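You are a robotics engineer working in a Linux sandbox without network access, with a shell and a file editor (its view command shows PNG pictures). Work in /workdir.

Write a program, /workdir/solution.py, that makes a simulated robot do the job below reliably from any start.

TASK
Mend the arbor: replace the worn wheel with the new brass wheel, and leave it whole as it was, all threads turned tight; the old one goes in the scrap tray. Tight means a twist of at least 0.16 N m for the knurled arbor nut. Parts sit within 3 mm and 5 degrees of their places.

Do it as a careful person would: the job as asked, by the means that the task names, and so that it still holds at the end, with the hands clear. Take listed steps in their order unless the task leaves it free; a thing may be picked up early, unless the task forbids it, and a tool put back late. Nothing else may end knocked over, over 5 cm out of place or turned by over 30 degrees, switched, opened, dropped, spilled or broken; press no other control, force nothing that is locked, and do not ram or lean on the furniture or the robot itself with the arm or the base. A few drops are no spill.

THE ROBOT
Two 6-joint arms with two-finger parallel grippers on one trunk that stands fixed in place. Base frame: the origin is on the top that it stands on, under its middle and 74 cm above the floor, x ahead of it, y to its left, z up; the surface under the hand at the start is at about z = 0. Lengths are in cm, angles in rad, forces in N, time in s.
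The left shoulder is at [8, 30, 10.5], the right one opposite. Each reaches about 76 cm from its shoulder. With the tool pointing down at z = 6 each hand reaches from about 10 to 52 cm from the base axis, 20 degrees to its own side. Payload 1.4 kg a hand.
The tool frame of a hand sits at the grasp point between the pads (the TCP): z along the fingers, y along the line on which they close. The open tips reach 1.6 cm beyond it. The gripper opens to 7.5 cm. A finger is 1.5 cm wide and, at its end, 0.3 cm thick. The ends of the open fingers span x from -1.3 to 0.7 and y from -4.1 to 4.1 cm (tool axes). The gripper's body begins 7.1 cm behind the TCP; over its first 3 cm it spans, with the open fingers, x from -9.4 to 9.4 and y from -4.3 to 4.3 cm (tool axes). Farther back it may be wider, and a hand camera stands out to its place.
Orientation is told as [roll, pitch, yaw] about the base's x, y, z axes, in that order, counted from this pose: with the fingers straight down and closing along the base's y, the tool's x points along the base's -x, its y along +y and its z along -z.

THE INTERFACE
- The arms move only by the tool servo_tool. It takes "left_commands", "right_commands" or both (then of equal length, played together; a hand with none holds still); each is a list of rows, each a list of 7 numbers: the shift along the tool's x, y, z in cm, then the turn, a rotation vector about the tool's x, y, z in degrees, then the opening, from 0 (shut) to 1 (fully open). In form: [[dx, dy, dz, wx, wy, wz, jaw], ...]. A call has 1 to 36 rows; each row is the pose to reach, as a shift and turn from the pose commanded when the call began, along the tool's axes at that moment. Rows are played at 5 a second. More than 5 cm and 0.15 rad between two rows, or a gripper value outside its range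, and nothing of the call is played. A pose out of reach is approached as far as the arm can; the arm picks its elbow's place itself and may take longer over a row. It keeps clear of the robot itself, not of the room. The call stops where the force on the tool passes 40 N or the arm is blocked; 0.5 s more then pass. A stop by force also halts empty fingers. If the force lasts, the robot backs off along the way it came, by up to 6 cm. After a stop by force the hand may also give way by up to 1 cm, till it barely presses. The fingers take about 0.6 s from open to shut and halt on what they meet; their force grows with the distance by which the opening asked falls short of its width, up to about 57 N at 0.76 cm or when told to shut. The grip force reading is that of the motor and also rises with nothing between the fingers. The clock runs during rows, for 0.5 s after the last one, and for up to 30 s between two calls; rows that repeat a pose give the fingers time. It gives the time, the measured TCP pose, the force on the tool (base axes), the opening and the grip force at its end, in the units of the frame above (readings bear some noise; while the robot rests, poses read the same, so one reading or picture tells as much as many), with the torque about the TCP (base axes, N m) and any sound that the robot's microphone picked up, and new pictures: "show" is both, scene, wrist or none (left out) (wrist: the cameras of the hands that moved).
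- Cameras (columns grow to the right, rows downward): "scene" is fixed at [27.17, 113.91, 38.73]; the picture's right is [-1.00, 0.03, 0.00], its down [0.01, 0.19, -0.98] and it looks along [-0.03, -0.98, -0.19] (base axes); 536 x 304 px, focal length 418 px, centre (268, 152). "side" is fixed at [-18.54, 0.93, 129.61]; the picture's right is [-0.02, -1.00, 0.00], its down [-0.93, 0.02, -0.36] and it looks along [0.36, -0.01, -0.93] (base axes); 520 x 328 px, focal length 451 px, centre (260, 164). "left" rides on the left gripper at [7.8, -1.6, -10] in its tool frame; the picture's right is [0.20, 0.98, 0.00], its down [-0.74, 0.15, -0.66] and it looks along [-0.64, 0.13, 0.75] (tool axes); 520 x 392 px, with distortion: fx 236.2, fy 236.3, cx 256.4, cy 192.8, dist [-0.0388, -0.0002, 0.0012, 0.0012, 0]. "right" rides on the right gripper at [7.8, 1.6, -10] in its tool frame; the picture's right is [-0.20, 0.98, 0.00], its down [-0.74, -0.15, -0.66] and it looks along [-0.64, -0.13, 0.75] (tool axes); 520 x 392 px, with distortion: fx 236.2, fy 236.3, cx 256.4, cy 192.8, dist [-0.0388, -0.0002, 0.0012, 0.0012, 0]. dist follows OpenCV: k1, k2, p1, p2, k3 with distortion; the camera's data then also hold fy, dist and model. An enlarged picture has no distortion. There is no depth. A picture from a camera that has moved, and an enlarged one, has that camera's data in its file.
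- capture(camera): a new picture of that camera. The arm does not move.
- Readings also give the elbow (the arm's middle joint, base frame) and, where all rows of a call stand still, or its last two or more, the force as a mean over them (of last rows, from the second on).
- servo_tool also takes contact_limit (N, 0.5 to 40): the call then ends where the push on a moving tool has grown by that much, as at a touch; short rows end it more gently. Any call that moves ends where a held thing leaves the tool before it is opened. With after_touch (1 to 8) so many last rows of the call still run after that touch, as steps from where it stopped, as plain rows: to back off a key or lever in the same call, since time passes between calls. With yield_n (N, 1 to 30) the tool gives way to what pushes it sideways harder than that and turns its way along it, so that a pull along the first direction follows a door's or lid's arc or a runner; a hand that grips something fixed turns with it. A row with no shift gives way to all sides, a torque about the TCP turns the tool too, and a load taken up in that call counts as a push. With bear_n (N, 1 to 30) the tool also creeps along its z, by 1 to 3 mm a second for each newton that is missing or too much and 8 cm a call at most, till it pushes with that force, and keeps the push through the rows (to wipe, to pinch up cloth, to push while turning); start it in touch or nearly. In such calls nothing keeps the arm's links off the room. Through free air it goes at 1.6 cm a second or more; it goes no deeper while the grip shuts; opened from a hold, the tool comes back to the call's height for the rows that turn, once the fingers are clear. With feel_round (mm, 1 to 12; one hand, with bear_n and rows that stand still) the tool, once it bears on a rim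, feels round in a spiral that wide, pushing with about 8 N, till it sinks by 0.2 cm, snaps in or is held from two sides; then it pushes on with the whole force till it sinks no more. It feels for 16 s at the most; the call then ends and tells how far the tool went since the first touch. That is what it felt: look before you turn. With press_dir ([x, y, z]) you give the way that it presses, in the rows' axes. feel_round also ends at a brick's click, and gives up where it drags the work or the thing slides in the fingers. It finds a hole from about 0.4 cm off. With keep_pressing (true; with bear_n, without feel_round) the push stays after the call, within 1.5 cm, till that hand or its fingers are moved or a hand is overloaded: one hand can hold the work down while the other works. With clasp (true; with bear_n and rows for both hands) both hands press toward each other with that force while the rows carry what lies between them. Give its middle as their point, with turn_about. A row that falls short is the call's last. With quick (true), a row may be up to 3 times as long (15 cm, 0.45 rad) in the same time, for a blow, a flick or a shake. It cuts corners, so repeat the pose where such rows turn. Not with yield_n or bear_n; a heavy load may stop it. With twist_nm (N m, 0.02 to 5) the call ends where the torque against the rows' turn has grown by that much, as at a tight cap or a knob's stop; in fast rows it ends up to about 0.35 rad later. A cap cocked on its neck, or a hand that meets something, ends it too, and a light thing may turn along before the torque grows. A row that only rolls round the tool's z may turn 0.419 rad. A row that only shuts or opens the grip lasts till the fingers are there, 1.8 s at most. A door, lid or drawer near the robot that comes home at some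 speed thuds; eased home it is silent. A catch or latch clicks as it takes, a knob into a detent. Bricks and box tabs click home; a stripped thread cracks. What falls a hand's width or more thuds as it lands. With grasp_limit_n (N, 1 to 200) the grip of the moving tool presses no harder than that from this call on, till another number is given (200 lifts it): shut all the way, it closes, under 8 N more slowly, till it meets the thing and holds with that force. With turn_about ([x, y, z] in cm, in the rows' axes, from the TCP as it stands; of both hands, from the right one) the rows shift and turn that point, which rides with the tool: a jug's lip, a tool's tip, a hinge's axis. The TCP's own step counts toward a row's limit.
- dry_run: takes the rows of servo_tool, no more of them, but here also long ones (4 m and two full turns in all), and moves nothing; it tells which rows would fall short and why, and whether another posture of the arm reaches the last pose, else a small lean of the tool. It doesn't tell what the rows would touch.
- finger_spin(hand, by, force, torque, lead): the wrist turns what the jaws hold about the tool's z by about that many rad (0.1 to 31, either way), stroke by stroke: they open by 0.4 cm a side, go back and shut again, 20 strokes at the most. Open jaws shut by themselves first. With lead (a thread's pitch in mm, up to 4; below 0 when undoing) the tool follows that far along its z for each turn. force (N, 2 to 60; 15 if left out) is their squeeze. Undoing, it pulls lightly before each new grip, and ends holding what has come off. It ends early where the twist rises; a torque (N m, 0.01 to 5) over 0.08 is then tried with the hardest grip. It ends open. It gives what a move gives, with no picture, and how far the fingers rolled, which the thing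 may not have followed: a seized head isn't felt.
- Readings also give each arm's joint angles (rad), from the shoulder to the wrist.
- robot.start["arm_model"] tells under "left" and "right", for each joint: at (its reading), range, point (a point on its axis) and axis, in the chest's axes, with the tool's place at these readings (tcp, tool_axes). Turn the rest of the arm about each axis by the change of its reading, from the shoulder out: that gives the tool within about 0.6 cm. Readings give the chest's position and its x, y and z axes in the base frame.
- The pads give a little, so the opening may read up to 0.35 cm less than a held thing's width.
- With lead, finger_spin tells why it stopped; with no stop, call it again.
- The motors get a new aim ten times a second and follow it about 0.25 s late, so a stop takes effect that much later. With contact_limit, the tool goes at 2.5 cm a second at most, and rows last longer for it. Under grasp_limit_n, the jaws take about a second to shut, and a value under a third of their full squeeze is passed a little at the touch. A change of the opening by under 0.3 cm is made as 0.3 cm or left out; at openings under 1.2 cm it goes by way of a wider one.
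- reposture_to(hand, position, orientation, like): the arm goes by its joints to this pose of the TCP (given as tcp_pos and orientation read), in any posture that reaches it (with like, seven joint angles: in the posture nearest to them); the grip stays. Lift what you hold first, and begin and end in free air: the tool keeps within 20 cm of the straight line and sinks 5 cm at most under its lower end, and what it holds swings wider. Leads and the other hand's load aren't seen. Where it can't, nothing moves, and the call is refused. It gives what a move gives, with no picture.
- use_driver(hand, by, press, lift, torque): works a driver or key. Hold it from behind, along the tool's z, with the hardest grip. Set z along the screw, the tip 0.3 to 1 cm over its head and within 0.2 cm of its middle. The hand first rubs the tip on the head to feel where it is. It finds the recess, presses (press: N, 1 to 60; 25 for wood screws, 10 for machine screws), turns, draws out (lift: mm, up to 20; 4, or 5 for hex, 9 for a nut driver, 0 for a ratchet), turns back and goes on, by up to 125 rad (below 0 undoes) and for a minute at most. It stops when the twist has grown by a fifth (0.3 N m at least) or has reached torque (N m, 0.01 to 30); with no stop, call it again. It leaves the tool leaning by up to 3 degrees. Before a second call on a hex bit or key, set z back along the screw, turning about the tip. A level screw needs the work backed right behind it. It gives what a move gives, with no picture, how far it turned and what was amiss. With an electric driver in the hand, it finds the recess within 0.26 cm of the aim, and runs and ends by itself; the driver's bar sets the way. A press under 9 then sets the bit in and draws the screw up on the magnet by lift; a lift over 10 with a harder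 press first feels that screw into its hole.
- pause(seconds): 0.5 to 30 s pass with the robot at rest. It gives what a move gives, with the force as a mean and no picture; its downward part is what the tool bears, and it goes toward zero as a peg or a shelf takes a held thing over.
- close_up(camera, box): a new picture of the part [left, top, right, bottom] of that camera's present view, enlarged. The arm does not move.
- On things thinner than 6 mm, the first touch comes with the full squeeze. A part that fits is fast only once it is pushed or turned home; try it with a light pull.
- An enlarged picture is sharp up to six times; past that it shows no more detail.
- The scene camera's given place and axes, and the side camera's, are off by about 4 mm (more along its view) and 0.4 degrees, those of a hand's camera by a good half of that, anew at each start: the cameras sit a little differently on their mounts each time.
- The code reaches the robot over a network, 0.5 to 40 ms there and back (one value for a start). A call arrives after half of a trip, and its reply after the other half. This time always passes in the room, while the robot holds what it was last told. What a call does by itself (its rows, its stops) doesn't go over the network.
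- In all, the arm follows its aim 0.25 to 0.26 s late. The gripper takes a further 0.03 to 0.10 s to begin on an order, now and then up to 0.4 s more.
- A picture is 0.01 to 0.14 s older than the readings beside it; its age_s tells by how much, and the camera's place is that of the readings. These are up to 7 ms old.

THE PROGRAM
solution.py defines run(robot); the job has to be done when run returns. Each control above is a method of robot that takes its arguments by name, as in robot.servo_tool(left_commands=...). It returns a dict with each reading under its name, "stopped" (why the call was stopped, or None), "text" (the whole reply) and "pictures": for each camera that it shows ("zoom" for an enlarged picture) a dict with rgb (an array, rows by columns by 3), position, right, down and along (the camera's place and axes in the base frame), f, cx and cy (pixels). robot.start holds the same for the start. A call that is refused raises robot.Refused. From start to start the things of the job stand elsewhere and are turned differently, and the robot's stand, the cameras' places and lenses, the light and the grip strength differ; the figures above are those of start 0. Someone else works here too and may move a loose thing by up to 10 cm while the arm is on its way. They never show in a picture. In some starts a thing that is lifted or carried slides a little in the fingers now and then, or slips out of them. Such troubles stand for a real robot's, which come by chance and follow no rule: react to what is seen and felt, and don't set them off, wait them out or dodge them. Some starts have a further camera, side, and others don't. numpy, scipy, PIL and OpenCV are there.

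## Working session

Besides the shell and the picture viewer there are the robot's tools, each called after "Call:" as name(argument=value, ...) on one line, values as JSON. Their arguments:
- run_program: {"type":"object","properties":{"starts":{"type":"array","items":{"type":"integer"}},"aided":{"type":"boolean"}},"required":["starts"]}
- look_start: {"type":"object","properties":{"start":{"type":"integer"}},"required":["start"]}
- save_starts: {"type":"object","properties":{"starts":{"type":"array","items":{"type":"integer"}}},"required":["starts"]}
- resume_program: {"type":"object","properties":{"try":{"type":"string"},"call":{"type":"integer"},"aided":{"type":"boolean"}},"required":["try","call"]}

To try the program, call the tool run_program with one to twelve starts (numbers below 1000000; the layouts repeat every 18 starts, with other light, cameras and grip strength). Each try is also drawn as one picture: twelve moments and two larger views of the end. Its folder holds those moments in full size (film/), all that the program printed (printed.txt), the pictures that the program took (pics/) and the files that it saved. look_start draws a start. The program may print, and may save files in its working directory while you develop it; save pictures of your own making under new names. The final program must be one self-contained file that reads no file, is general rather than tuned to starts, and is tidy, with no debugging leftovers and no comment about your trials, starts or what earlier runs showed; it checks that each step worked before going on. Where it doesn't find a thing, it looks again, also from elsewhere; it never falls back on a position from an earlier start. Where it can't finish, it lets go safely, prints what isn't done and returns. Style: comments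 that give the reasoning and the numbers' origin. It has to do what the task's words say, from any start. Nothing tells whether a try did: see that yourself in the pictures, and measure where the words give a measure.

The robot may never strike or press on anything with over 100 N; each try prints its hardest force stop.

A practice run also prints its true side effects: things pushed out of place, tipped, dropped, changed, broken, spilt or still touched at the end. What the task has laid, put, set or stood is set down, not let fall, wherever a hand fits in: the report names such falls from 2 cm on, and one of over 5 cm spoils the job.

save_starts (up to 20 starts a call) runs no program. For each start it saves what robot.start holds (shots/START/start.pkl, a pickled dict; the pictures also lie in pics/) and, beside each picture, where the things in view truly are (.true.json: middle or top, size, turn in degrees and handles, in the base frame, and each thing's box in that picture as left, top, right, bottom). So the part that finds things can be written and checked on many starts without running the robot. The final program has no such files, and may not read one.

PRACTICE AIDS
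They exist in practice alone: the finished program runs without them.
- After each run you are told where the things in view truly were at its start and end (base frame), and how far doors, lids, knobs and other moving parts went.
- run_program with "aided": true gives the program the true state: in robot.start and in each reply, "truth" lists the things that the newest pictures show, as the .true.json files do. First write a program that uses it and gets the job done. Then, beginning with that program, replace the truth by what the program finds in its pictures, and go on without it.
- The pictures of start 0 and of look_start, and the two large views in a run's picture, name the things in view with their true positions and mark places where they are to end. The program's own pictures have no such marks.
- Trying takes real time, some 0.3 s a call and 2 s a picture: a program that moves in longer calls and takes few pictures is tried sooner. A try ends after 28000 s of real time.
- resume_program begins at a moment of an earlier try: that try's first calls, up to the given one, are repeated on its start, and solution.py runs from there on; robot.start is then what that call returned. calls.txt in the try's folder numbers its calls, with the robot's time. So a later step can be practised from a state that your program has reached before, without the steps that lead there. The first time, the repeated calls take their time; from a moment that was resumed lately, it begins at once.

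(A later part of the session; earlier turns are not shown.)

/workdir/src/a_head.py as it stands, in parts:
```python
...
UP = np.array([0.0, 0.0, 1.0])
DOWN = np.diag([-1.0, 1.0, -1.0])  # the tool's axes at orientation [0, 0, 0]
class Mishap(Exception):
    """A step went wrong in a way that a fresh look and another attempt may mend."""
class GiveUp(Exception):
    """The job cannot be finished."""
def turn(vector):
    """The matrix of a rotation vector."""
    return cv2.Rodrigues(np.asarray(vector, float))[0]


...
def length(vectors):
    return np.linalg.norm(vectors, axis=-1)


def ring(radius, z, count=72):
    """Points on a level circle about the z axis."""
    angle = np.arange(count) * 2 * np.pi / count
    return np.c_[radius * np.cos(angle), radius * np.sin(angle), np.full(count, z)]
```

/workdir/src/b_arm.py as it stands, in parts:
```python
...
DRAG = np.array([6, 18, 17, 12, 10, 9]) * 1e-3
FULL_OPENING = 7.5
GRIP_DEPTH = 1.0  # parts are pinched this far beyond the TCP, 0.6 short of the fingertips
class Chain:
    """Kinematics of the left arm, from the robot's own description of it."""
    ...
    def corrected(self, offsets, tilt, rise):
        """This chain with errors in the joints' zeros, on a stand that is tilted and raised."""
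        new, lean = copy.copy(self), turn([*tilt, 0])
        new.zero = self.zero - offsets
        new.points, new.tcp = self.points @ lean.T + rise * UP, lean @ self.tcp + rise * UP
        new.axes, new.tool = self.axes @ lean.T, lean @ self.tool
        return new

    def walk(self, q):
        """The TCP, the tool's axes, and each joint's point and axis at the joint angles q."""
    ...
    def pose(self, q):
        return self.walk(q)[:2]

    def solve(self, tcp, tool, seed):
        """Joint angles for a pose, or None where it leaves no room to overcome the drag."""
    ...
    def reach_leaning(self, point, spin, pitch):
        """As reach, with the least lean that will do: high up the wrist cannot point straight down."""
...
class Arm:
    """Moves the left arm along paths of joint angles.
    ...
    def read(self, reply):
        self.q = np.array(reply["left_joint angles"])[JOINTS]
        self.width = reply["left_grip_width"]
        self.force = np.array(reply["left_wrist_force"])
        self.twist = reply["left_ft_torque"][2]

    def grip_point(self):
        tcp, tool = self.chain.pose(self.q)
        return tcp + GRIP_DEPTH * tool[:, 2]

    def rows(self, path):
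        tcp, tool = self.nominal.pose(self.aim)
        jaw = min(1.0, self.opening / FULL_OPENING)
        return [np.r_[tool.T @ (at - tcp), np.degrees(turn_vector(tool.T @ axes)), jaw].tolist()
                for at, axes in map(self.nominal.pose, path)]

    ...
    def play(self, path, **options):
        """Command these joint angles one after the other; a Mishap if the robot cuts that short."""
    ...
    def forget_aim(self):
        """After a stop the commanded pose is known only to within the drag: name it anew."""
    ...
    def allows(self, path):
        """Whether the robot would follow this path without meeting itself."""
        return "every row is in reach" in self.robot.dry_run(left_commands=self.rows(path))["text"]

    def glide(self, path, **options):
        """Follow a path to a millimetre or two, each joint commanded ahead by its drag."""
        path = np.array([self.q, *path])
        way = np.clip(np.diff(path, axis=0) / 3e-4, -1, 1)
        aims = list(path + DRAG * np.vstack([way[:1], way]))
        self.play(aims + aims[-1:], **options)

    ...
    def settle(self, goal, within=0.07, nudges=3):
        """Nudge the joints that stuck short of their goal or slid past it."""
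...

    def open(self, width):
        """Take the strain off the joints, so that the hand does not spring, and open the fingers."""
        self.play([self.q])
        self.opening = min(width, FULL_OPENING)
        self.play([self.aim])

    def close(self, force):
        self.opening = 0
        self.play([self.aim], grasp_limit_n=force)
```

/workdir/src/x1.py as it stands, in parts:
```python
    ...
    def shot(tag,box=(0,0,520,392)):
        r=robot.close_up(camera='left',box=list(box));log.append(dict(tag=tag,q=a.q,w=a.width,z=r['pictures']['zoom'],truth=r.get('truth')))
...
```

View /workdir/view/m.png

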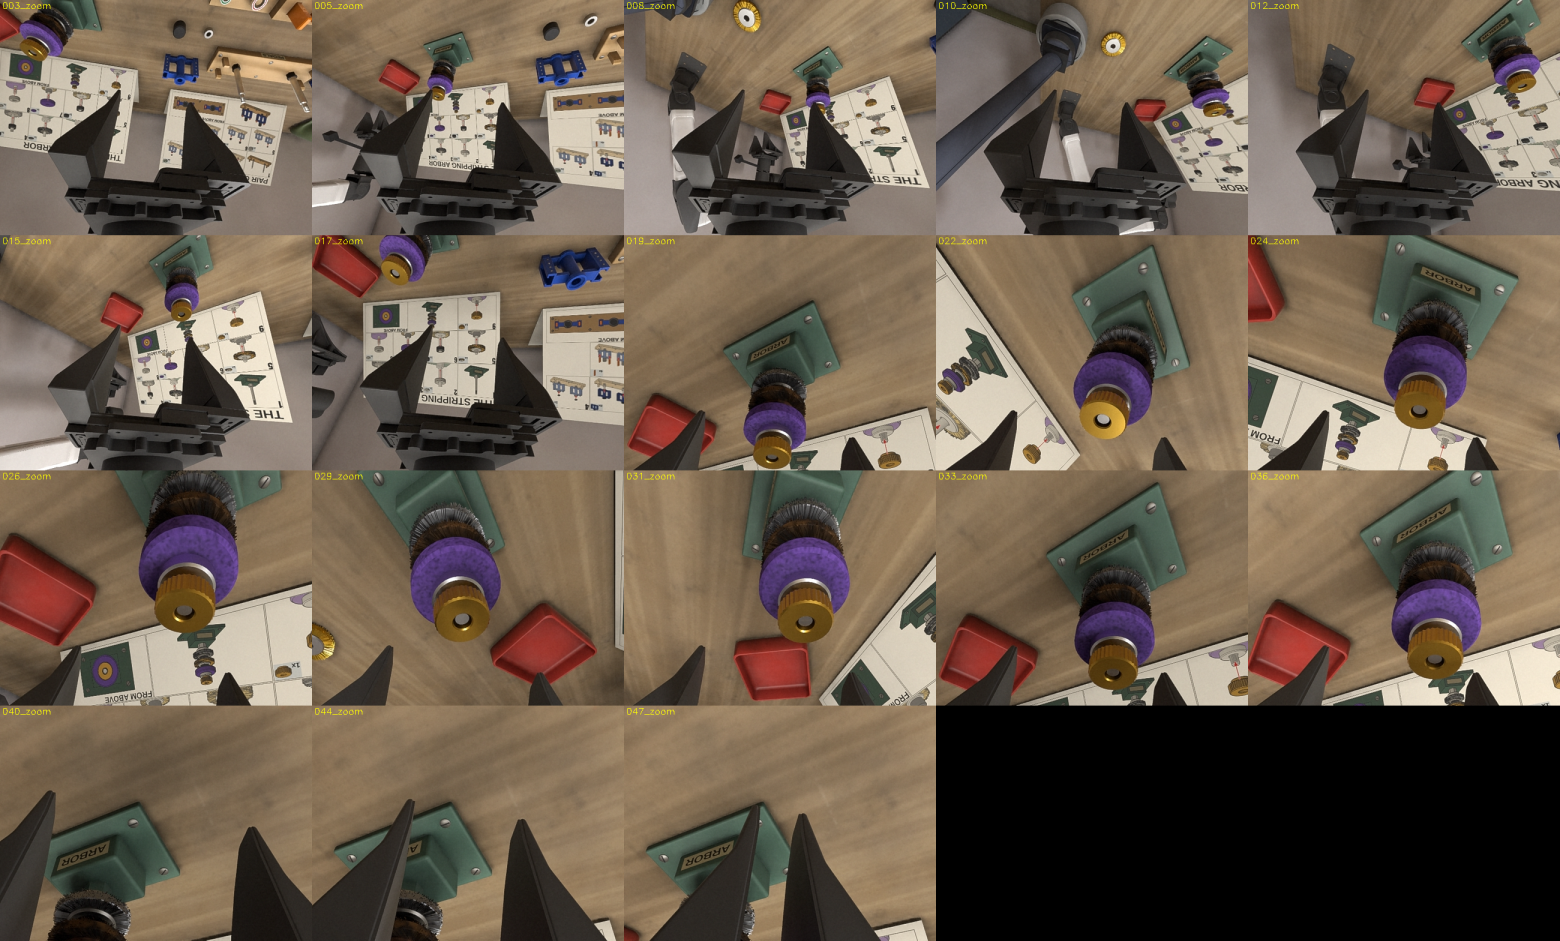

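```bash
cd /workdir && cat > src/c_vis.py <<'EOF'
# ---------------------------------------------------------------- pictures

class Picture:
    """An enlarged (and so undistorted) picture of the hand camera, with the arm's angles.

    Colours are logarithms of channel ratios, which hardly change with exposure or shade; the 12
    keeps the grain of dark pixels from passing for colour.
    """

    def __init__(self, shot, q):
        self.q, self.focal = q, shot["f"]
        self.centre = np.array([shot["cx"], shot["cy"]]) - 0.5
        self.log = np.log(cv2.GaussianBlur(shot["rgb"].astype(np.float32), (0, 0), 0.7) + 12)
        self.red = self.log[..., 0] - self.log[..., 1]
        self.blue = self.log[..., 2] - self.log[..., 1]
        self.light = self.log.mean(2)
        self.eye = self.axes = None

    def pixels(self, points, camera=None):
        eye, axes = camera or (self.eye, self.axes)
        seen = (points - eye) @ axes
        return self.centre + self.focal * seen[..., :2] / np.maximum(seen[..., 2:], 0.1)

    def on_level(self, pixels, z):
        """Where the rays through these pixels meet the level plane at height z."""
        rays = np.insert((pixels - self.centre) / self.focal, 2, 1, axis=-1) @ self.axes.T
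        return self.eye + rays * (z - self.eye[2]) / np.minimum(rays[..., 2:], -1e-3)


def sample(image, pixels, outside=np.nan):
    return ndimage.map_coordinates(image.astype(np.float32), [pixels[..., 1], pixels[..., 0]], order=1, cval=outside)


def silhouette(points, pixels, gap=4):
    """Points along the outline of a convex body, about `gap` pixels apart, and its outward normals."""
    hull = cv2.convexHull(pixels.astype(np.float32), returnPoints=False).ravel()
    first, second = hull, np.roll(hull, -1)
    sides = pixels[second] - pixels[first]
    walked = np.r_[0, np.cumsum(length(sides))]
    stops = np.arange(0, walked[-1], max(gap, walked[-1] / 150))
    side = np.searchsorted(walked, stops, "right") - 1
    share = ((stops - walked[side]) / length(sides[side]))[:, None]
    normals = sides[side, ::-1] * [1, -1] / length(sides[side])[:, None]
    return points[first[side]] * (1 - share) + points[second[side]] * share, normals


def find_edges(picture, pixels, normals, reach, inside=None):
    """The clearest edge within `reach` pixels along each normal: its place, and whether there is one.

    With the mask `inside`, only edges count that lead out of that mask.
    """
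    steps = np.arange(-reach - 3, reach + 3.1, 0.5)
    line = pixels[:, None] + normals[:, None] * steps[:, None]
    values = np.exp([sample(picture.log[..., channel], line) for channel in range(3)])
    slope = np.nan_to_num(np.linalg.norm(ndimage.gaussian_filter1d(values, 1.5, axis=2, order=1), axis=0))
    valid = (slope >= np.roll(slope, 1, 1)) & (slope > np.roll(slope, -1, 1)) & (np.abs(steps) <= reach)
    valid &= (np.roll(slope, 1, 1) > 0) & (np.roll(slope, -1, 1) > 0) & (slope > 0.7)
    if inside is not None:
        within = sample(inside, line)
        valid &= (np.roll(within, 6, 1) > 0.5) & (np.roll(within, -6, 1) < 0.5)
    best = np.argmax(valid * slope / (1 + (steps / reach) ** 2), 1).clip(1, len(steps) - 2)
    each = np.arange(len(best))
    before, peak, after = (slope[each, best + k] for k in (-1, 0, 1))
    offset = steps[best] + 0.25 * (before - after) / np.minimum(before - 2 * peak + after, -1e-9)
    return pixels + normals * offset[:, None], valid[each, best]


EOF
cat > t_cal.py <<'EOF'
import pickle,sys,time
exec(''.join(open('src/'+f).read() for f in ('a_head.py','b_arm.py','c_vis.py')))
np.set_printoptions(precision=2,suppress=True,linewidth=200)
def load(run):
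    start,log=pickle.load(open(run+'/log.pkl','rb'));ch=Chain(start)
    s=start['pictures']['left'];tool=Rotation.from_euler('xyz',start['left_orientation']).as_matrix()@DOWN
    mount=tool.T@(np.array(s['position'])-start['left_tcp_pos']),tool.T@np.array([s['right'],s['down'],s['along']]).T
    P=[]
    for l in log:
        p=Picture(l['z'],l['q']);p.rgb=l['z']['rgb'];p.tag=l['tag'];p.w=l['w'];t,R=ch.pose(p.q);p.eye,p.axes=t+R@mount[0],R@mount[1];P.append(p)
    return start,ch,mount,P
if __name__=='__main__':
    o=[]
    for s in (3,11,12,16):
        start,ch,mount,P=load(f'runs/012_start{s}');p=[p for p in P if p.tag=='fin'][2];print(mount[0],p.w,p.focal)
        im=cv2.resize(p.rgb[...,::-1],None,fx=3,fy=3,interpolation=cv2.INTER_CUBIC);im=(255*(im/255)**.6).astype(np.uint8)
        for g in (-1,1):
            h=p.w/2
            X=np.array([(.7,h,1.6),(.7,h+.3,1.6),(-.55,h,1.6),(.7,h+.3+.4,-.4),(.7,h,-.4),(-2.4,h,-.4)])*[1,g,1]
            for u in p.pixels(X,mount): cv2.circle(im,tuple(((u+.5)*3).astype(int)),3,(0,0,255),-1)
        o.append(im[400:1000,450:1150])
    cv2.imwrite('view/m.png',np.vstack([np.hstack(o[:2]),np.hstack(o[2:])]))
EOF
python3 t_cal.py
```

```text
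[ 7.84 -1.51 -9.98] 1.49 603.9
[ 7.85 -1.51 -9.95] 1.5 603.9
[ 7.8  -1.5  -9.98] 1.5 603.9
[ 7.83 -1.5  -9.98] 1.5 603.9
```

View /workdir/view/m.png

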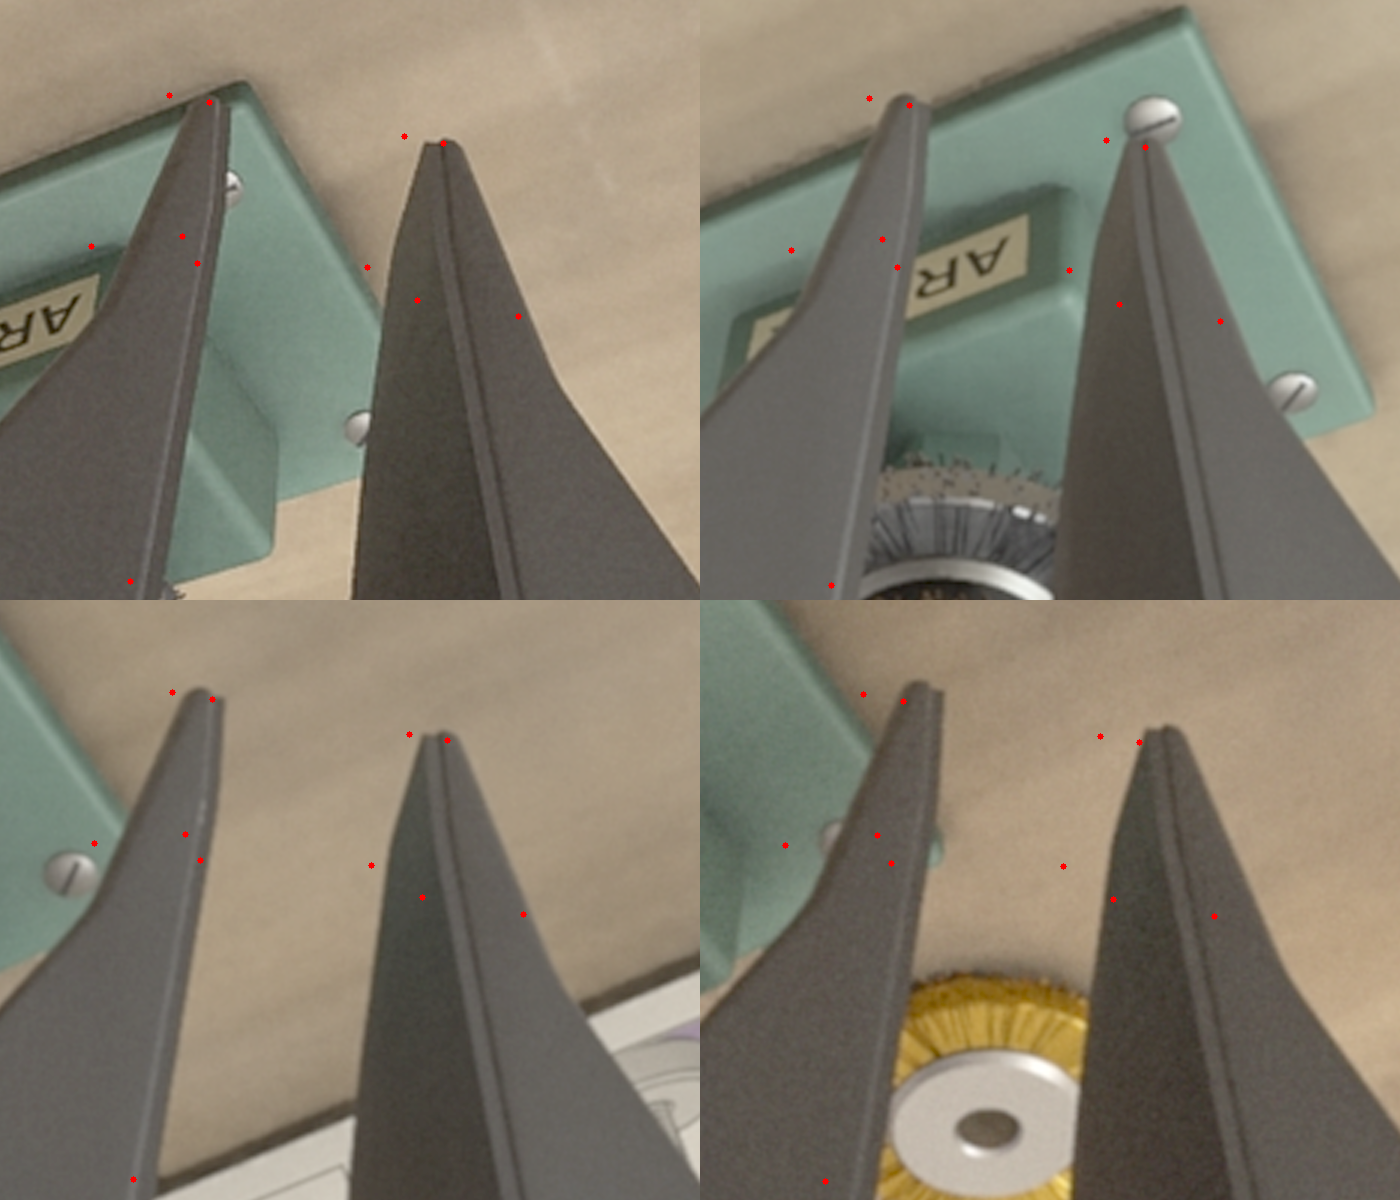

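```bash
cd /workdir && cat >> src/c_vis.py <<'EOF'
# What to look for in a picture: the outline of the convex hull of `body`, round the mask `inside`.
Outline = namedtuple("Outline", "picture body inside")


def fit_outlines(outlines, cameras, guess, doubt, reaches, start=None):
    """Adjust numbers till the outlines lie on edges; also the share of each outline that does.

    cameras(numbers) gives the camera's place and axes in each body's own frame. The numbers are
    held to `guess` within about `doubt`. Each round looks for edges within the next of `reaches`.
    """
    numbers = np.array(guess if start is None else start, float)
    for reach in reaches:
        traces = []
        for (picture, body, inside), camera in zip(outlines, cameras(numbers)):
            points, normals = silhouette(body, picture.pixels(body, camera))
            edges, found = find_edges(picture, picture.pixels(points, camera), normals, reach, inside)
            traces.append((picture, points[found], normals[found], edges[found], len(found)))

        def gaps(x):
            return [((picture.pixels(points, camera) - edges) * normals).sum(1)
                    for (picture, points, normals, edges, _), camera in zip(traces, cameras(x))]

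        def misfit(x):
            # Stray edges count little, and neighbours share their error, hence the low weight.
            gap = np.concatenate(gaps(x)) / (0.3 * reach)
            return np.r_[0.7 * np.sign(gap) * np.sqrt(np.log1p(gap ** 2)), (x - guess) / doubt]

        numbers = least_squares(misfit, numbers, x_scale=doubt, max_nfev=12, ftol=1e-3).x
    return numbers, np.array([np.sum(np.abs(gap) < 1.2) / trace[-1] for gap, trace in zip(gaps(numbers), traces)])


EOF
cat > t_fin.py <<'EOF'
from t_cal import *
def finger(w,g,s):
    t0,t1,x0,x1=s;h=w/2
    return np.array([(.7,h,1.6),(.7,h+t0,1.6),(x0,h,1.6),(.7,h+t1,-.4),(.7,h,-.4),(x1,h,-.4)])*[1,g,1]
D=[load(f'runs/012_start{s}') for s in (3,11,12,16)]
def go(s,show=False):
    tot=[];o=[]
    for start,ch,mount,P in D:
        F=[p for p in P if p.tag=='fin']
        O=[Outline(p,finger(p.w,g,s),p.light<np.median(p.light)-.45) for p in F for g in(-1,1)]
        cam=lambda x:(mount[0]+x[:3],turn(x[3:])@mount[1])
        x,sup=fit_outlines(O,lambda x:[cam(x)]*6,np.zeros(6),np.r_[[.3]*3,[.004]*3],(25,10,4,2))
        tot.append(sup.mean())
        if show:
            print(x[:3]+mount[0],x[3:]*57,sup)
            p=F[1];im=cv2.resize(p.rgb[...,::-1],None,fx=3,fy=3,interpolation=cv2.INTER_CUBIC);im=(255*(im/255)**.6).astype(np.uint8)
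            for oo in O[2:4]:
                for u in p.pixels(silhouette(oo.body,p.pixels(oo.body,cam(x)))[0],cam(x)): cv2.circle(im,tuple(((u+.5)*3).astype(int)),1,(0,0,255),-1)
            o.append(im[420:1050,300:1250])
    if show: cv2.imwrite('view/m.png',o[2])
    return np.mean(tot)
s=np.array([.3,.7,-.55,-2.4]);best=go(s)
for st in (.1,.05,.025):
    for k in range(4):
        for g in (1,-1):
            while True:
                t=s.copy();t[k]+=g*st*(2 if k>1 else 1);v=go(t)
                if v<=best:break
                s,best=t,v
print(s,best);go(s,True)
EOF
time python3 t_fin.py
```

```text
[ 0.27  0.65 -0.5  -2.  ] 0.4652140732537833
[  8.01  -1.63 -10.18] [ 0.24 -0.29  0.14] [0.4  0.63 0.27 0.67 0.32 0.64]
[ 7.88 -1.64 -9.97] [ 0.11 -0.33  0.  ] [0.28 0.65 0.29 0.67 0.33 0.5 ]
[ 7.83 -1.59 -9.98] [ 0.09 -0.31 -0.02] [0.13 0.61 0.27 0.65 0.54 0.67]
[ 7.59 -1.69 -9.75] [ 0.34 -0.3   0.09] [0.13 0.63 0.15 0.67 0.43 0.64]
real	0m21.213s
user	0m20.470s
sys	0m0.826s
```

View /workdir/view/m.png

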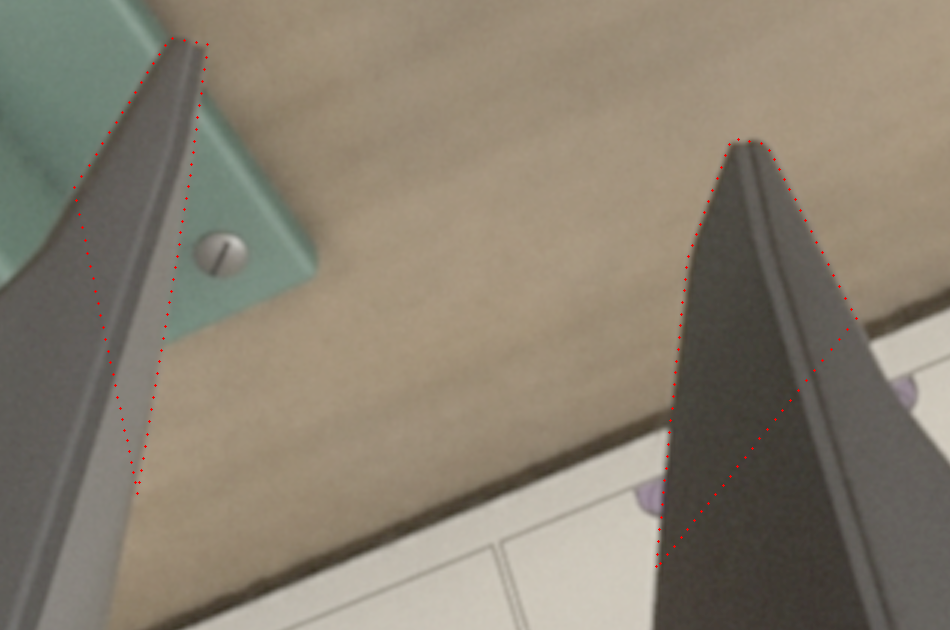

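```bash
cd /workdir && cat > t_cal2.py <<'EOF'
from t_cal import *
def finger(w,g):
    return (np.array([(.7,0,1.6),(.7,.27,1.6),(-.5,0,1.6),(.7,.65,-.4),(.7,0,-.4),(-2,0,-.4)])+[0,w/2,0])*[1,g,1]
def lathe(*prof): return np.vstack([ring(r,z) for r,z in prof])
def masks(p,wood):
    r,b=p.red-wood[0],p.blue-wood[1];w=(abs(r)<.05)&(abs(b)<.08);l=p.light-np.median(p.light[w])
    return dict(purple=(b>.5)&(r>-.05),green=(r<-.22)&(b<.45),yellow=b<-.25,finger=(l<-.25)&(b>.08)&(b<.45)&(r>-.25))
def cal(run,dims,show=False):
    start,ch,mount,P=run
    S=[p for p in P if p.tag=='s1'];wood=[np.median([p.red[:60] for p in S]),np.median([p.blue[:60] for p in S])]
    V=[p for p in P if p.tag=='cal'];M=[masks(p,wood) for p in V];n=len(V)
    R,z0,z1,a,b,zp,rn,n0,n1=dims
    disc=lathe((R,z0),(R,z1));plate=np.array([[i*a,j*b,zp] for i in(-1,1) for j in (-1,1)]);nut=lathe((rn,n0),(rn,n1))
    def world(x):
        c=ch.corrected(np.r_[0,x[:5]],x[5:7],x[7]);m=mount[0]+x[8:11],turn(x[11:14])@mount[1];out=[]
        for i,p in enumerate(V):
            t,Rr=c.pose(p.q+(x[17+6*i:23+6*i] if len(x)>17 else 0));Y=turn(x[16]*UP)
            out.append((Y.T@(t+Rr@m[0]-[*x[14:16],0]),Y.T@Rr@m[1]))
        return out,m
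    cen=[]
    for m in M:
        lab,k=ndimage.label(m['purple']);big=lab==np.argmax(np.bincount(lab.ravel())[1:])+1;cen.append(cv2.minEnclosingCircle(np.argwhere(big)[:,::-1].astype(np.float32))[0])
    cen=np.array(cen)
    g=np.zeros(17);g[14:16]=V[0].on_level(cen[0],11.35)[:2];d=np.r_[.02,.02,.04,.04,.06,.015,.015,.7,[.3]*3,[.004]*3,5,5,3]
    x=least_squares(lambda x:np.r_[np.ravel([p.pixels(11.35*UP,c) for p,c in zip(V,world(x)[0])]-cen)/3,(x-g)/d],g,x_scale=d).x
    O=[o for p,m in zip(V,M) for o in (Outline(p,disc,m['purple']),Outline(p,plate,m['green']),Outline(p,nut,m['yellow']),Outline(p,finger(p.w,1),m['finger']),Outline(p,finger(p.w,-1),m['finger']))]
    def cams(x):
        w,m=world(x);return [k for c in w for k in (c,c,c,m,m)]
    t=time.time()
    x,sup=fit_outlines(O,cams,g,d,(20,8),x);x1=x
    z=np.zeros(6*n)
    x,sup=fit_outlines(O,cams,np.r_[g,z],np.r_[d,z+.003],(6,3,2),np.r_[x,z])
    if show:
        for y in (x1,x):print('off',np.degrees(y[:5]),'tilt',np.degrees(y[5:7]),y[7].round(2),'cam',y[8:11]+mount[0],np.degrees(y[11:14]),'arbor',y[14:16],np.degrees(y[16]).round(1))
        print(sup.reshape(-1,5).mean(0),round(time.time()-t,1),'slack rms',x[17:].reshape(-1,6).std(0)*1e3,'J1',x[17::6]*1e3)
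    return x,sup,V,M,world(x)[0]
if __name__=='__main__':
  for s in (3,11,12,16):
    run=load(f'runs/012_start{s}');dims=np.array([2.8,10.75,11.95,4,5.5,.6,1.6,13.5,14.7])
    x,sup,V,M,W=cal(run,dims,True)
    # free dims with cameras fixed
    def bodies(d):
        R,z0,z1,a,b,zp,rn,n0,n1=d
        return lathe((R,z0),(R,z1)),np.array([[i*a,j*b,zp] for i in(-1,1) for j in (-1,1)]),lathe((rn,n0),(rn,n1))
    T=[]
    for p,m,c in zip(V,M,W):
        for k,key in enumerate(('purple','green','yellow')):
            B=bodies(dims)[k];I,nr=silhouette(np.eye(len(B)),p.pixels(B,c));e,ok=find_edges(p,p.pixels(I@B,c),nr,4,m[key]);T.append((p,c,k,I[ok],nr[ok],e[ok]))
    f=lambda d:np.concatenate([((p.pixels(I@bodies(d)[k],c)-e)*nr).sum(1) for p,c,k,I,nr,e in T])
    d=least_squares(f,dims,loss='cauchy',f_scale=.5).x;print('dims',d.round(3).tolist(),np.median(abs(f(d))))
EOF
time python3 t_cal2.py
```

```text
off [-0.1  -0.4  -3.81  0.32  3.26] tilt [-0.74  1.25] 0.72 cam [  7.95  -1.69 -10.26] [-0.04  0.22  0.16] arbor [33.94  5.07] -0.2
off [-0.09 -0.51 -3.03 -0.67  3.49] tilt [-0.04  0.07] 0.14 cam [  8.01  -1.66 -10.15] [ 0.12 -0.31  0.12] arbor [33.22  4.79] -0.5
[0.63 0.54 0.65 0.36 0.44] 3.3 slack rms [3.16 1.01 1.95 1.98 3.23 0.7 ] J1 [-1.47  4.16  4.3  -2.73 -4.18 -3.4   1.57  1.73]
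dims [2.849, 10.894, 11.821, 4.008, 5.503, 0.618, 1.615, 13.655, 14.664] 0.2810888488345382
off [-0.77  1.33 -1.31  0.02  2.04] tilt [-0.98  0.84] 1.08 cam [  7.81  -1.65 -10.06] [-0.02  0.21  0.14] arbor [32.13 10.28] 0.4
off [-0.59  0.37  0.24 -0.99  1.97] tilt [-0.36 -0.21] 0.18 cam [ 7.87 -1.66 -9.96] [ 0.03 -0.27 -0.01] arbor [31.37 10.04] -0.0
[0.68 0.57 0.53 0.43 0.52] 3.2 slack rms [2.91 1.4  2.21 2.92 3.21 1.02] J1 [-0.97  2.88  0.44 -3.24 -5.53  0.55  3.05  2.81]
dims [2.836, 10.857, 11.837, 4.007, 5.505, 0.617, 1.606, 13.644, 14.658] 0.22733265404362274
off [-0.89  0.5   1.26  5.52  2.26] tilt [-1.66  2.  ] 1.05 cam [  7.8   -1.47 -10.05] [0.32 0.05 0.44] arbor [27.61  6.58] 0.4
off [-0.9   0.9   1.51  3.05  2.39] tilt [-0.56  0.  ] 0.29 cam [ 7.83 -1.65 -9.93] [-0.19 -0.38 -0.09] arbor [26.31  5.92] 0.6
[0.68 0.56 0.53 0.42 0.43] 3.3 slack rms [3.27 1.11 2.59 2.34 3.14 0.91] J1 [-1.84  3.69 -0.04 -2.48 -4.74 -2.62  3.42  4.62]
dims [2.836, 10.853, 11.83, 4.004, 5.506, 0.611, 1.607, 13.637, 14.655] 0.2362146049895666
off [-0.92  1.36 -1.36  4.45  0.61] tilt [-1.34  1.75] 1.35 cam [ 7.51 -1.6  -9.88] [0.53 0.4  0.46] arbor [28.16  6.44] 0.6
off [-0.88  0.72  0.    2.23  0.69] tilt [-0.39 -0.21] 0.23 cam [ 7.55 -1.74 -9.75] [ 0.15 -0.09  0.02] arbor [26.83  5.97] 0.5
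[0.68 0.52 0.55 0.33 0.49] 3.9 slack rms [3.05 1.22 1.97 2.12 3.28 1.06] J1 [-1.64  3.08  1.28 -2.9  -3.97 -3.09  4.08  3.17]
dims [2.842, 10.88, 11.825, 4.002, 5.506, 0.606, 1.61, 13.671, 14.664] 0.2617709774396232
real	0m19.071s
user	0m26.386s
sys	0m0.271s
```

```bash
cd /workdir && cat > t_col.py <<'EOF'
from t_cal import *
import json
def pic(f):
    j=json.load(open(f[:-3]+'json'));j['rgb']=cv2.imread(f)[...,::-1];p=Picture(j,None);p.rgb=j['rgb'];return p
o=[]
for f in sys.argv[1:]:
    p=pic(f);w=np.median(p.red[:100]),np.median(p.blue[:100]),np.median(p.light[:100]);print(w)
    cm=lambda m,s:cv2.applyColorMap(np.clip(128+m*128/s,0,255).astype(np.uint8),cv2.COLORMAP_TURBO)
    o.append(np.hstack([p.rgb[...,::-1],cm(p.red-w[0],.2),cm(p.blue-w[1],.25)])[:300])
cv2.imwrite('view/m.png',np.vstack(o))
EOF
python3 t_col.py runs/010_start16/pics/{232,227,234,327}_zoom.png
```

```text
(np.float32(0.1964891), np.float32(-0.27223444), np.float32(4.5067334))
(np.float32(0.19539785), np.float32(-0.27060747), np.float32(4.421487))
(np.float32(0.18571019), np.float32(-0.27002597), np.float32(4.693349))
(np.float32(0.17951179), np.float32(-0.25598168), np.float32(4.5753374))
```

View /workdir/view/m.png

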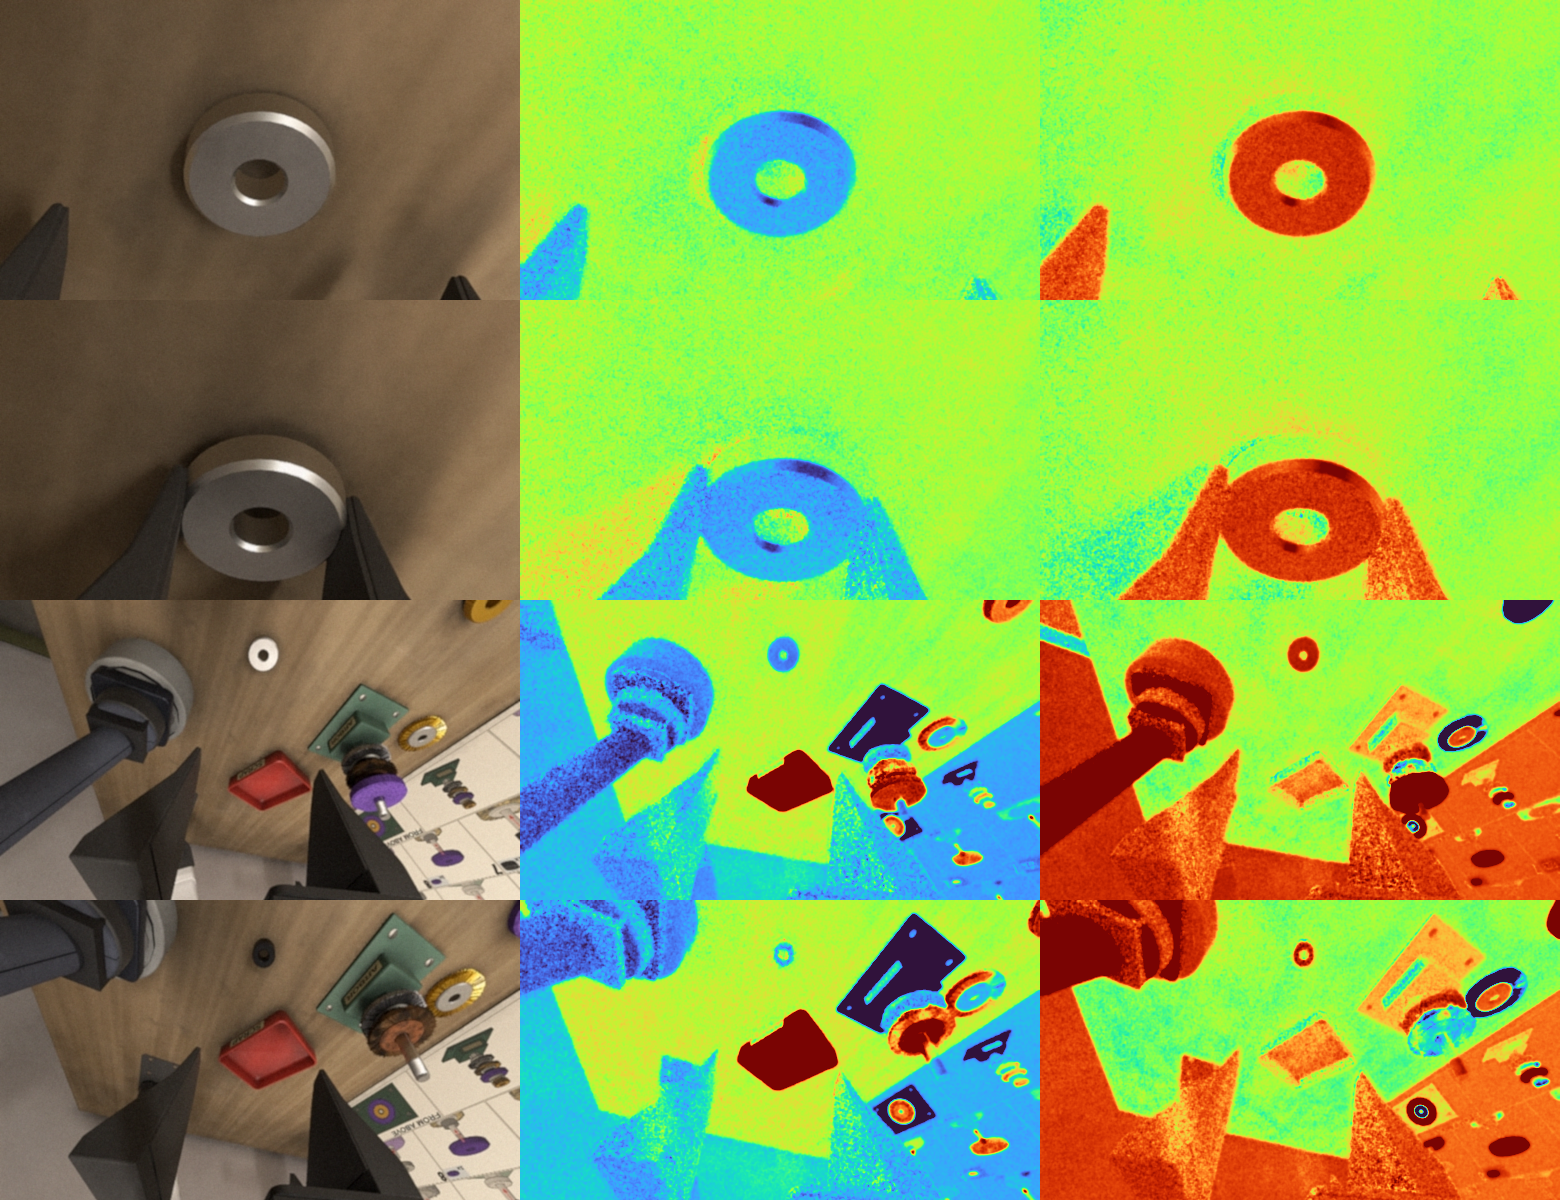

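```bash
cd /workdir && python3 - <<'EOF'
s=open('src/a_head.py').read()
s+='''def lathe(*profile):
    """Points on a round body, from (radius, height) pairs."""
    return np.vstack([ring(radius, z) for radius, z in profile])


# ---------------------------------------------------------------- the things of the job

# All sizes are those of the parts themselves; where anything lies is found by looking.
# seat: height of the underside on the assembled arbor. hold: height of the pinch above the
# underside, which leaves the fingertips a millimetre clear. pattern: the colours at given radii
# of the top face. bodies: shapes whose outlines show as edges (rim, hub, bore).
Part = namedtuple("Part", "name radius height seat hold pattern bodies")
NUT = Part("nut", 1.6, 1.7, 12.96, 1.2, [(1.1, "yellow")],
           [lathe((1.61, 0.69), (1.61, 1.7)), ring(0.55, 1.75)])
FLANGE = Part("flange", 1.6, 0.9, 12.04, 0.8, [(1.1, "steel")],
              [ring(1.6, 0.78), ring(0.56, 0.9)])
DISC = Part("stripping disc", 2.8, 1.3, 10.72, 0.85, [(1.2, "purple"), (2.3, "purple")],
            [lathe((2.84, 0.15), (2.84, 1.11)), ring(0.55, 1.3)])
SPACER = Part("spacer", 1.2, 1.2, 9.5, 0.85, [(0.9, "dark")],
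              [lathe((1.2, 0.05), (1.2, 1.15)), ring(0.55, 1.2)])
WORN = Part("worn wheel", 2.8, 1.2, 8.3, 0.85, [(1.1, "rust"), (2.3, "dark")],
            [ring(1.7, 1.2), ring(0.55, 1.2)])
BRASS = Part("brass wheel", 2.8, 1.2, 8.3, 0.85, [(1.1, "steel"), (2.3, "yellow")],
             [ring(1.7, 1.2), ring(0.55, 1.2)])
SHAFT_TOP = 14.3
THREAD_PITCH = 0.15
THREAD_LENGTH = 0.92  # the nut's way from tight to free; above that it rests on a plain pilot
PLATE = np.array([[x, y, 0.61] for x in (-4, 4) for y in (-5.5, 5.5)])  # top of the green foot
TRAY = np.array([[x, y, z] for x in (-6, 6) for y in (-5, 5) for z in (0, 2.8)])
TRAY_FLOOR = 0.4


def fingertip(opening, side):
    """The corners of a finger's last 2 cm, in the tool's frame."""
    corners = [(0.7, 0, 1.6), (0.7, 0.27, 1.6), (-0.5, 0, 1.6), (0.7, 0, -0.4), (0.7, 0.65, -0.4), (-2, 0, -0.4)]
    return (corners + np.array([0, opening / 2, 0])) * [1, side, 1]


def hand_points(opening):
    """Points on fingers, gripper body and camera that could meet something, in the tool's frame."""
    half = [*fingertip(opening, 1), (0.7, opening / 2 + 2.6, -5.6), (-6, opening / 2 + 1, -5.6),
            (-9.4, 2, -7.1), (-7.5, 4.3, -7.1), (-3, 4.3, -7.1), (2, 4.3, -7.1), (6, 3.5, -8), (9.4, 3.5, -8),
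            (9.4, 0, -8)]
    return np.vstack([half, np.multiply(half, [1, -1, 1])])


'''
open('src/a_head.py','w').write(s)
s=open('src/c_vis.py').read()
s=s.replace('''        self.eye = self.axes = None
''','''        self.eye = self.axes = self.masks = None

    def sort_colours(self, wood):
        """Name the colours by how they differ from the table's, which cancels the camera's cast.

        Each limit lies about halfway between the table and the material.
        """
        red, blue = self.red - wood[0], self.blue - wood[1]
        wooden = (np.abs(red) < 0.065) & (np.abs(blue) < 0.1)
        light = self.light - np.percentile(self.light[wooden] if wooden.any() else self.light, 60)
        dark, neutral = light < -0.6, (blue > 0.09) & (blue < 0.45) & (red > -0.25) & (red < -0.04)
        self.masks = {
            "wood": wooden & ~dark, "dark": dark, "steel": neutral & ~dark, "finger": dark | neutral & (light < -0.15),
            "purple": (blue > 0.45) & (red > -0.05), "green": (red < -0.22) & (blue < 0.45), "yellow": blue < -0.25,
            "red": (red > 0.45) & (blue > -0.1), "rust": (red > 0.1) & (blue < 0.05) & (blue > -0.25)}
        self.masks["ground"] = self.masks["wood"] | self.masks["red"] | self.masks["green"]

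    def shows(self, colour, points):
        """For each point, 1 where the picture has that colour in its direction."""
        return sample(self.masks[colour], self.pixels(points), 0)
''')
s+='''def best_shift(picture, bodies, camera, reach):
    """The shift in pixels, up to `reach`, that lays the bodies' outlines on the most edges."""
    slopes = [cv2.Sobel(picture.log, -1, *order, scale=1 / 8) for order in ((1, 0), (0, 1))]
    shifts = np.mgrid[-reach:reach + 1, -reach:reach + 1].reshape(2, -1).T
    score = -0.05 * length(shifts) / reach
    for body in bodies:
        points, normals = silhouette(body, picture.pixels(body, camera))
        pixels = np.rint(picture.pixels(points, camera)).astype(int) + shifts[:, None]
        column, row = np.moveaxis(pixels.clip(0, np.array(picture.light.shape[::-1]) - 1), 2, 0)
        right, down = slopes[0][row, column], slopes[1][row, column]
        across = length(right * normals[:, :1] + down * normals[:, 1:])
        along = length(right * normals[:, 1:] - down * normals[:, :1])
        score = score + ((across - along) / (across + along + 0.03)).mean(1)
    return shifts[np.argmax(score)]


def fit_part(picture, part, place, axes, doubt, play):
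    """Measure a part that is within `play` cm of a place (the middle of its underside).

    Returns its place, its axis, and the share of its outlines that lie on edges. `doubt` says how
    far x, y, z and the tilts about the first two of `axes` may be off.
    """
    def cameras(x):
        tilted = axes @ turn([x[3], x[4], 0])
        return [(tilted.T @ (picture.eye - x[:3]), tilted.T @ picture.axes)] * len(part.bodies)

    guess, top = np.r_[place, 0, 0], place + part.height * axes[:, 2]
    reach = int(play * picture.focal / length(top - picture.eye))
    shift = best_shift(picture, part.bodies, cameras(guess)[0], reach)
    start = guess + np.r_[picture.on_level(picture.pixels(top) + shift, top[2]) - top, 0, 0]
    outlines = [Outline(picture, body, None) for body in part.bodies]
    x, shares = fit_outlines(outlines, cameras, guess, np.array(doubt), (5, 3, 2), start)
    return x[:3], axes @ turn([x[3], x[4], 0]) @ UP, shares.mean()


def likeness(picture, part, place):
    """How well the colours at a place match the part's top face, from 0 to 1."""
    return min(picture.shows(colour, place + ring(radius, part.height)).mean() for radius, colour in part.pattern)


CELL = 0.25
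# The table as far as the left arm reaches, as a grid of points.
TABLE = np.insert(np.moveaxis(np.mgrid[-10:65:CELL, -35:65:CELL], 0, 2), 2, 0, axis=2)


def ring_shares(picture, colour, radius, z):
    """For each point of the table, the share of a ring above it that shows this colour."""
    half = int(radius / CELL) + 1
    kernel = np.abs(np.hypot(*np.mgrid[-half:half + 1, -half:half + 1]) - radius / CELL) < 0.6
    return cv2.filter2D(picture.shows(colour, TABLE + z * UP), -1, kernel / kernel.sum())


def peaks(score, least):
    """The points of the table where a score peaks above `least`, best first."""
    score = ndimage.gaussian_filter(score, 1)
    found = (score == ndimage.maximum_filter(score, int(4 / CELL))) & (score > least)
    return list(TABLE[found][np.argsort(-score[found])])


def sightings(pictures, part):
    """Places where something lies that has the part's size and colours, with ground round it."""
    scores = []
    for picture in pictures:
        shares = [ring_shares(picture, colour, radius, part.height) for radius, colour in part.pattern]
        around = ring_shares(picture, "ground", part.radius + 0.9, part.height)
        scores.append(np.prod(shares, 0) * np.sqrt(around.clip(0)))
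    return peaks(np.max(scores, 0), 0.5)


'''
open('src/c_vis.py','w').write(s)
EOF
cat > src/d_scene.py <<'EOF'
# ---------------------------------------------------------------- knowing the bench

PITCH = 10  # upright fingers could not lift a part clear of the shaft: the wrist's range ends there
TRAVEL = 17.5  # height of the grip between places; what it holds clears the nut by 1.5 cm
AHEAD = (260, 130), 1.5  # middle and zoom of the view that holds the fingertips and what is under them
SLACK = 0.003  # backlash in each joint, which the motors' readings miss


class Bench:
    """What the hand camera has found out, and the ways of the hand between the things."""

    def __init__(self, arm):
        self.arm, start = arm, arm.robot.start
        shot = start["pictures"]["left"]
        tool = Rotation.from_euler("xyz", start["left_orientation"]).as_matrix() @ DOWN
        self.mount = (tool.T @ np.subtract(shot["position"], start["left_tcp_pos"]),
                      tool.T @ np.array([shot["right"], shot["down"], shot["along"]]).T)
        self.foot = arm.chain.points[0] * [1, 1, 0]
        self.wood = self.arbor = self.arbor_axes = None
        self.views = []  # pictures that tell where the table is bare
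        self.places = {}  # where each loose part was last seen or laid, by name
        self.decoys = {}  # other things that look like a part, by its name

    def camera(self, q, chain=None, mount=None):
        tcp, tool = (chain or self.arm.chain).pose(q)
        place, axes = mount or self.mount
        return tcp + tool @ place, tool @ axes

    def prepare(self, picture):
        picture.eye, picture.axes = self.camera(picture.q)
        if self.wood is not None:
            picture.sort_colours(self.wood)
        return picture

    def look(self, middle=(260, 196), zoom=1):
        size = np.array(self.arm.robot.start["pictures"]["left"]["rgb"].shape[1::-1])
        half = size / zoom / 2
        middle = np.clip(middle, half, size - half)
        reply = self.arm.robot.close_up(camera="left", box=[int(v) for v in (*(middle - half), *(middle + half))])
        return self.prepare(Picture(reply["pictures"]["zoom"], self.arm.q))

    def fly(self, place, spin=0, pitch=PITCH, height=TRAVEL):
        """Rise to the travel height, then swing over a place."""
        arm = self.arm
        here = arm.grip_point()
        if here[2] < TRAVEL - 1:
            arm.line(arm.chain.reach_leaning(np.r_[here[:2], TRAVEL], *arm.attitude()), step=1.5)
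        goal = arm.chain.reach_leaning(np.r_[place[:2], height], spin, pitch)
        if goal is None:
            raise Mishap("a place is out of the arm's reach")
        arm.play([goal + DRAG * np.clip((goal - arm.q) / 0.01, -1, 1)] * 2)

    def survey(self, wide=False):
        """Look over the table in front of the robot, or over all of it, from well above the arbor."""
        rounds = [(22, (0, -25, -50, -75)), (35, (-80, -60, -40, -20))]
        if wide:
            rounds = [(18, range(30, -80, -20)), (28, range(-80, 40, 20)), (40, range(10, -90, -20))]
        self.views = []
        for radius, bearings in rounds:
            for bearing in np.radians(bearings):
                self.fly(self.foot + radius * turn(bearing * UP)[:, 0], pitch=0, height=21)
                self.views.append(self.look())
        if self.wood is None:  # the top of each picture looks straight down, mostly on bare table
            self.wood = [np.median([p.red[:60] for p in self.views]), np.median([p.blue[:60] for p in self.views])]
            self.views = [self.prepare(picture) for picture in self.views]

    def find_arbor(self):
        """Find the purple disc that stands over a green foot; the leaflet's pictures don't fit that."""
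        for wide in (False, True):
            self.survey(wide)
            score = sum(ring_shares(p, "purple", 2.0, 11.5) * ring_shares(p, "green", 3.5, 0.6)
                        * (1 - ring_shares(p, "purple", 4.5, 11.5)) for p in self.views)
            for place in peaks(score, 0.3)[:2]:
                if self.calibrate(place):
                    self.decoys = {part.name: sightings(self.views, part) for part in (NUT, FLANGE, SPACER)}
                    return
        raise GiveUp("the arbor was not found")

    def calibrate(self, place):
        """Fit the errors of joints, stand and camera mount to views of the arbor from all round.

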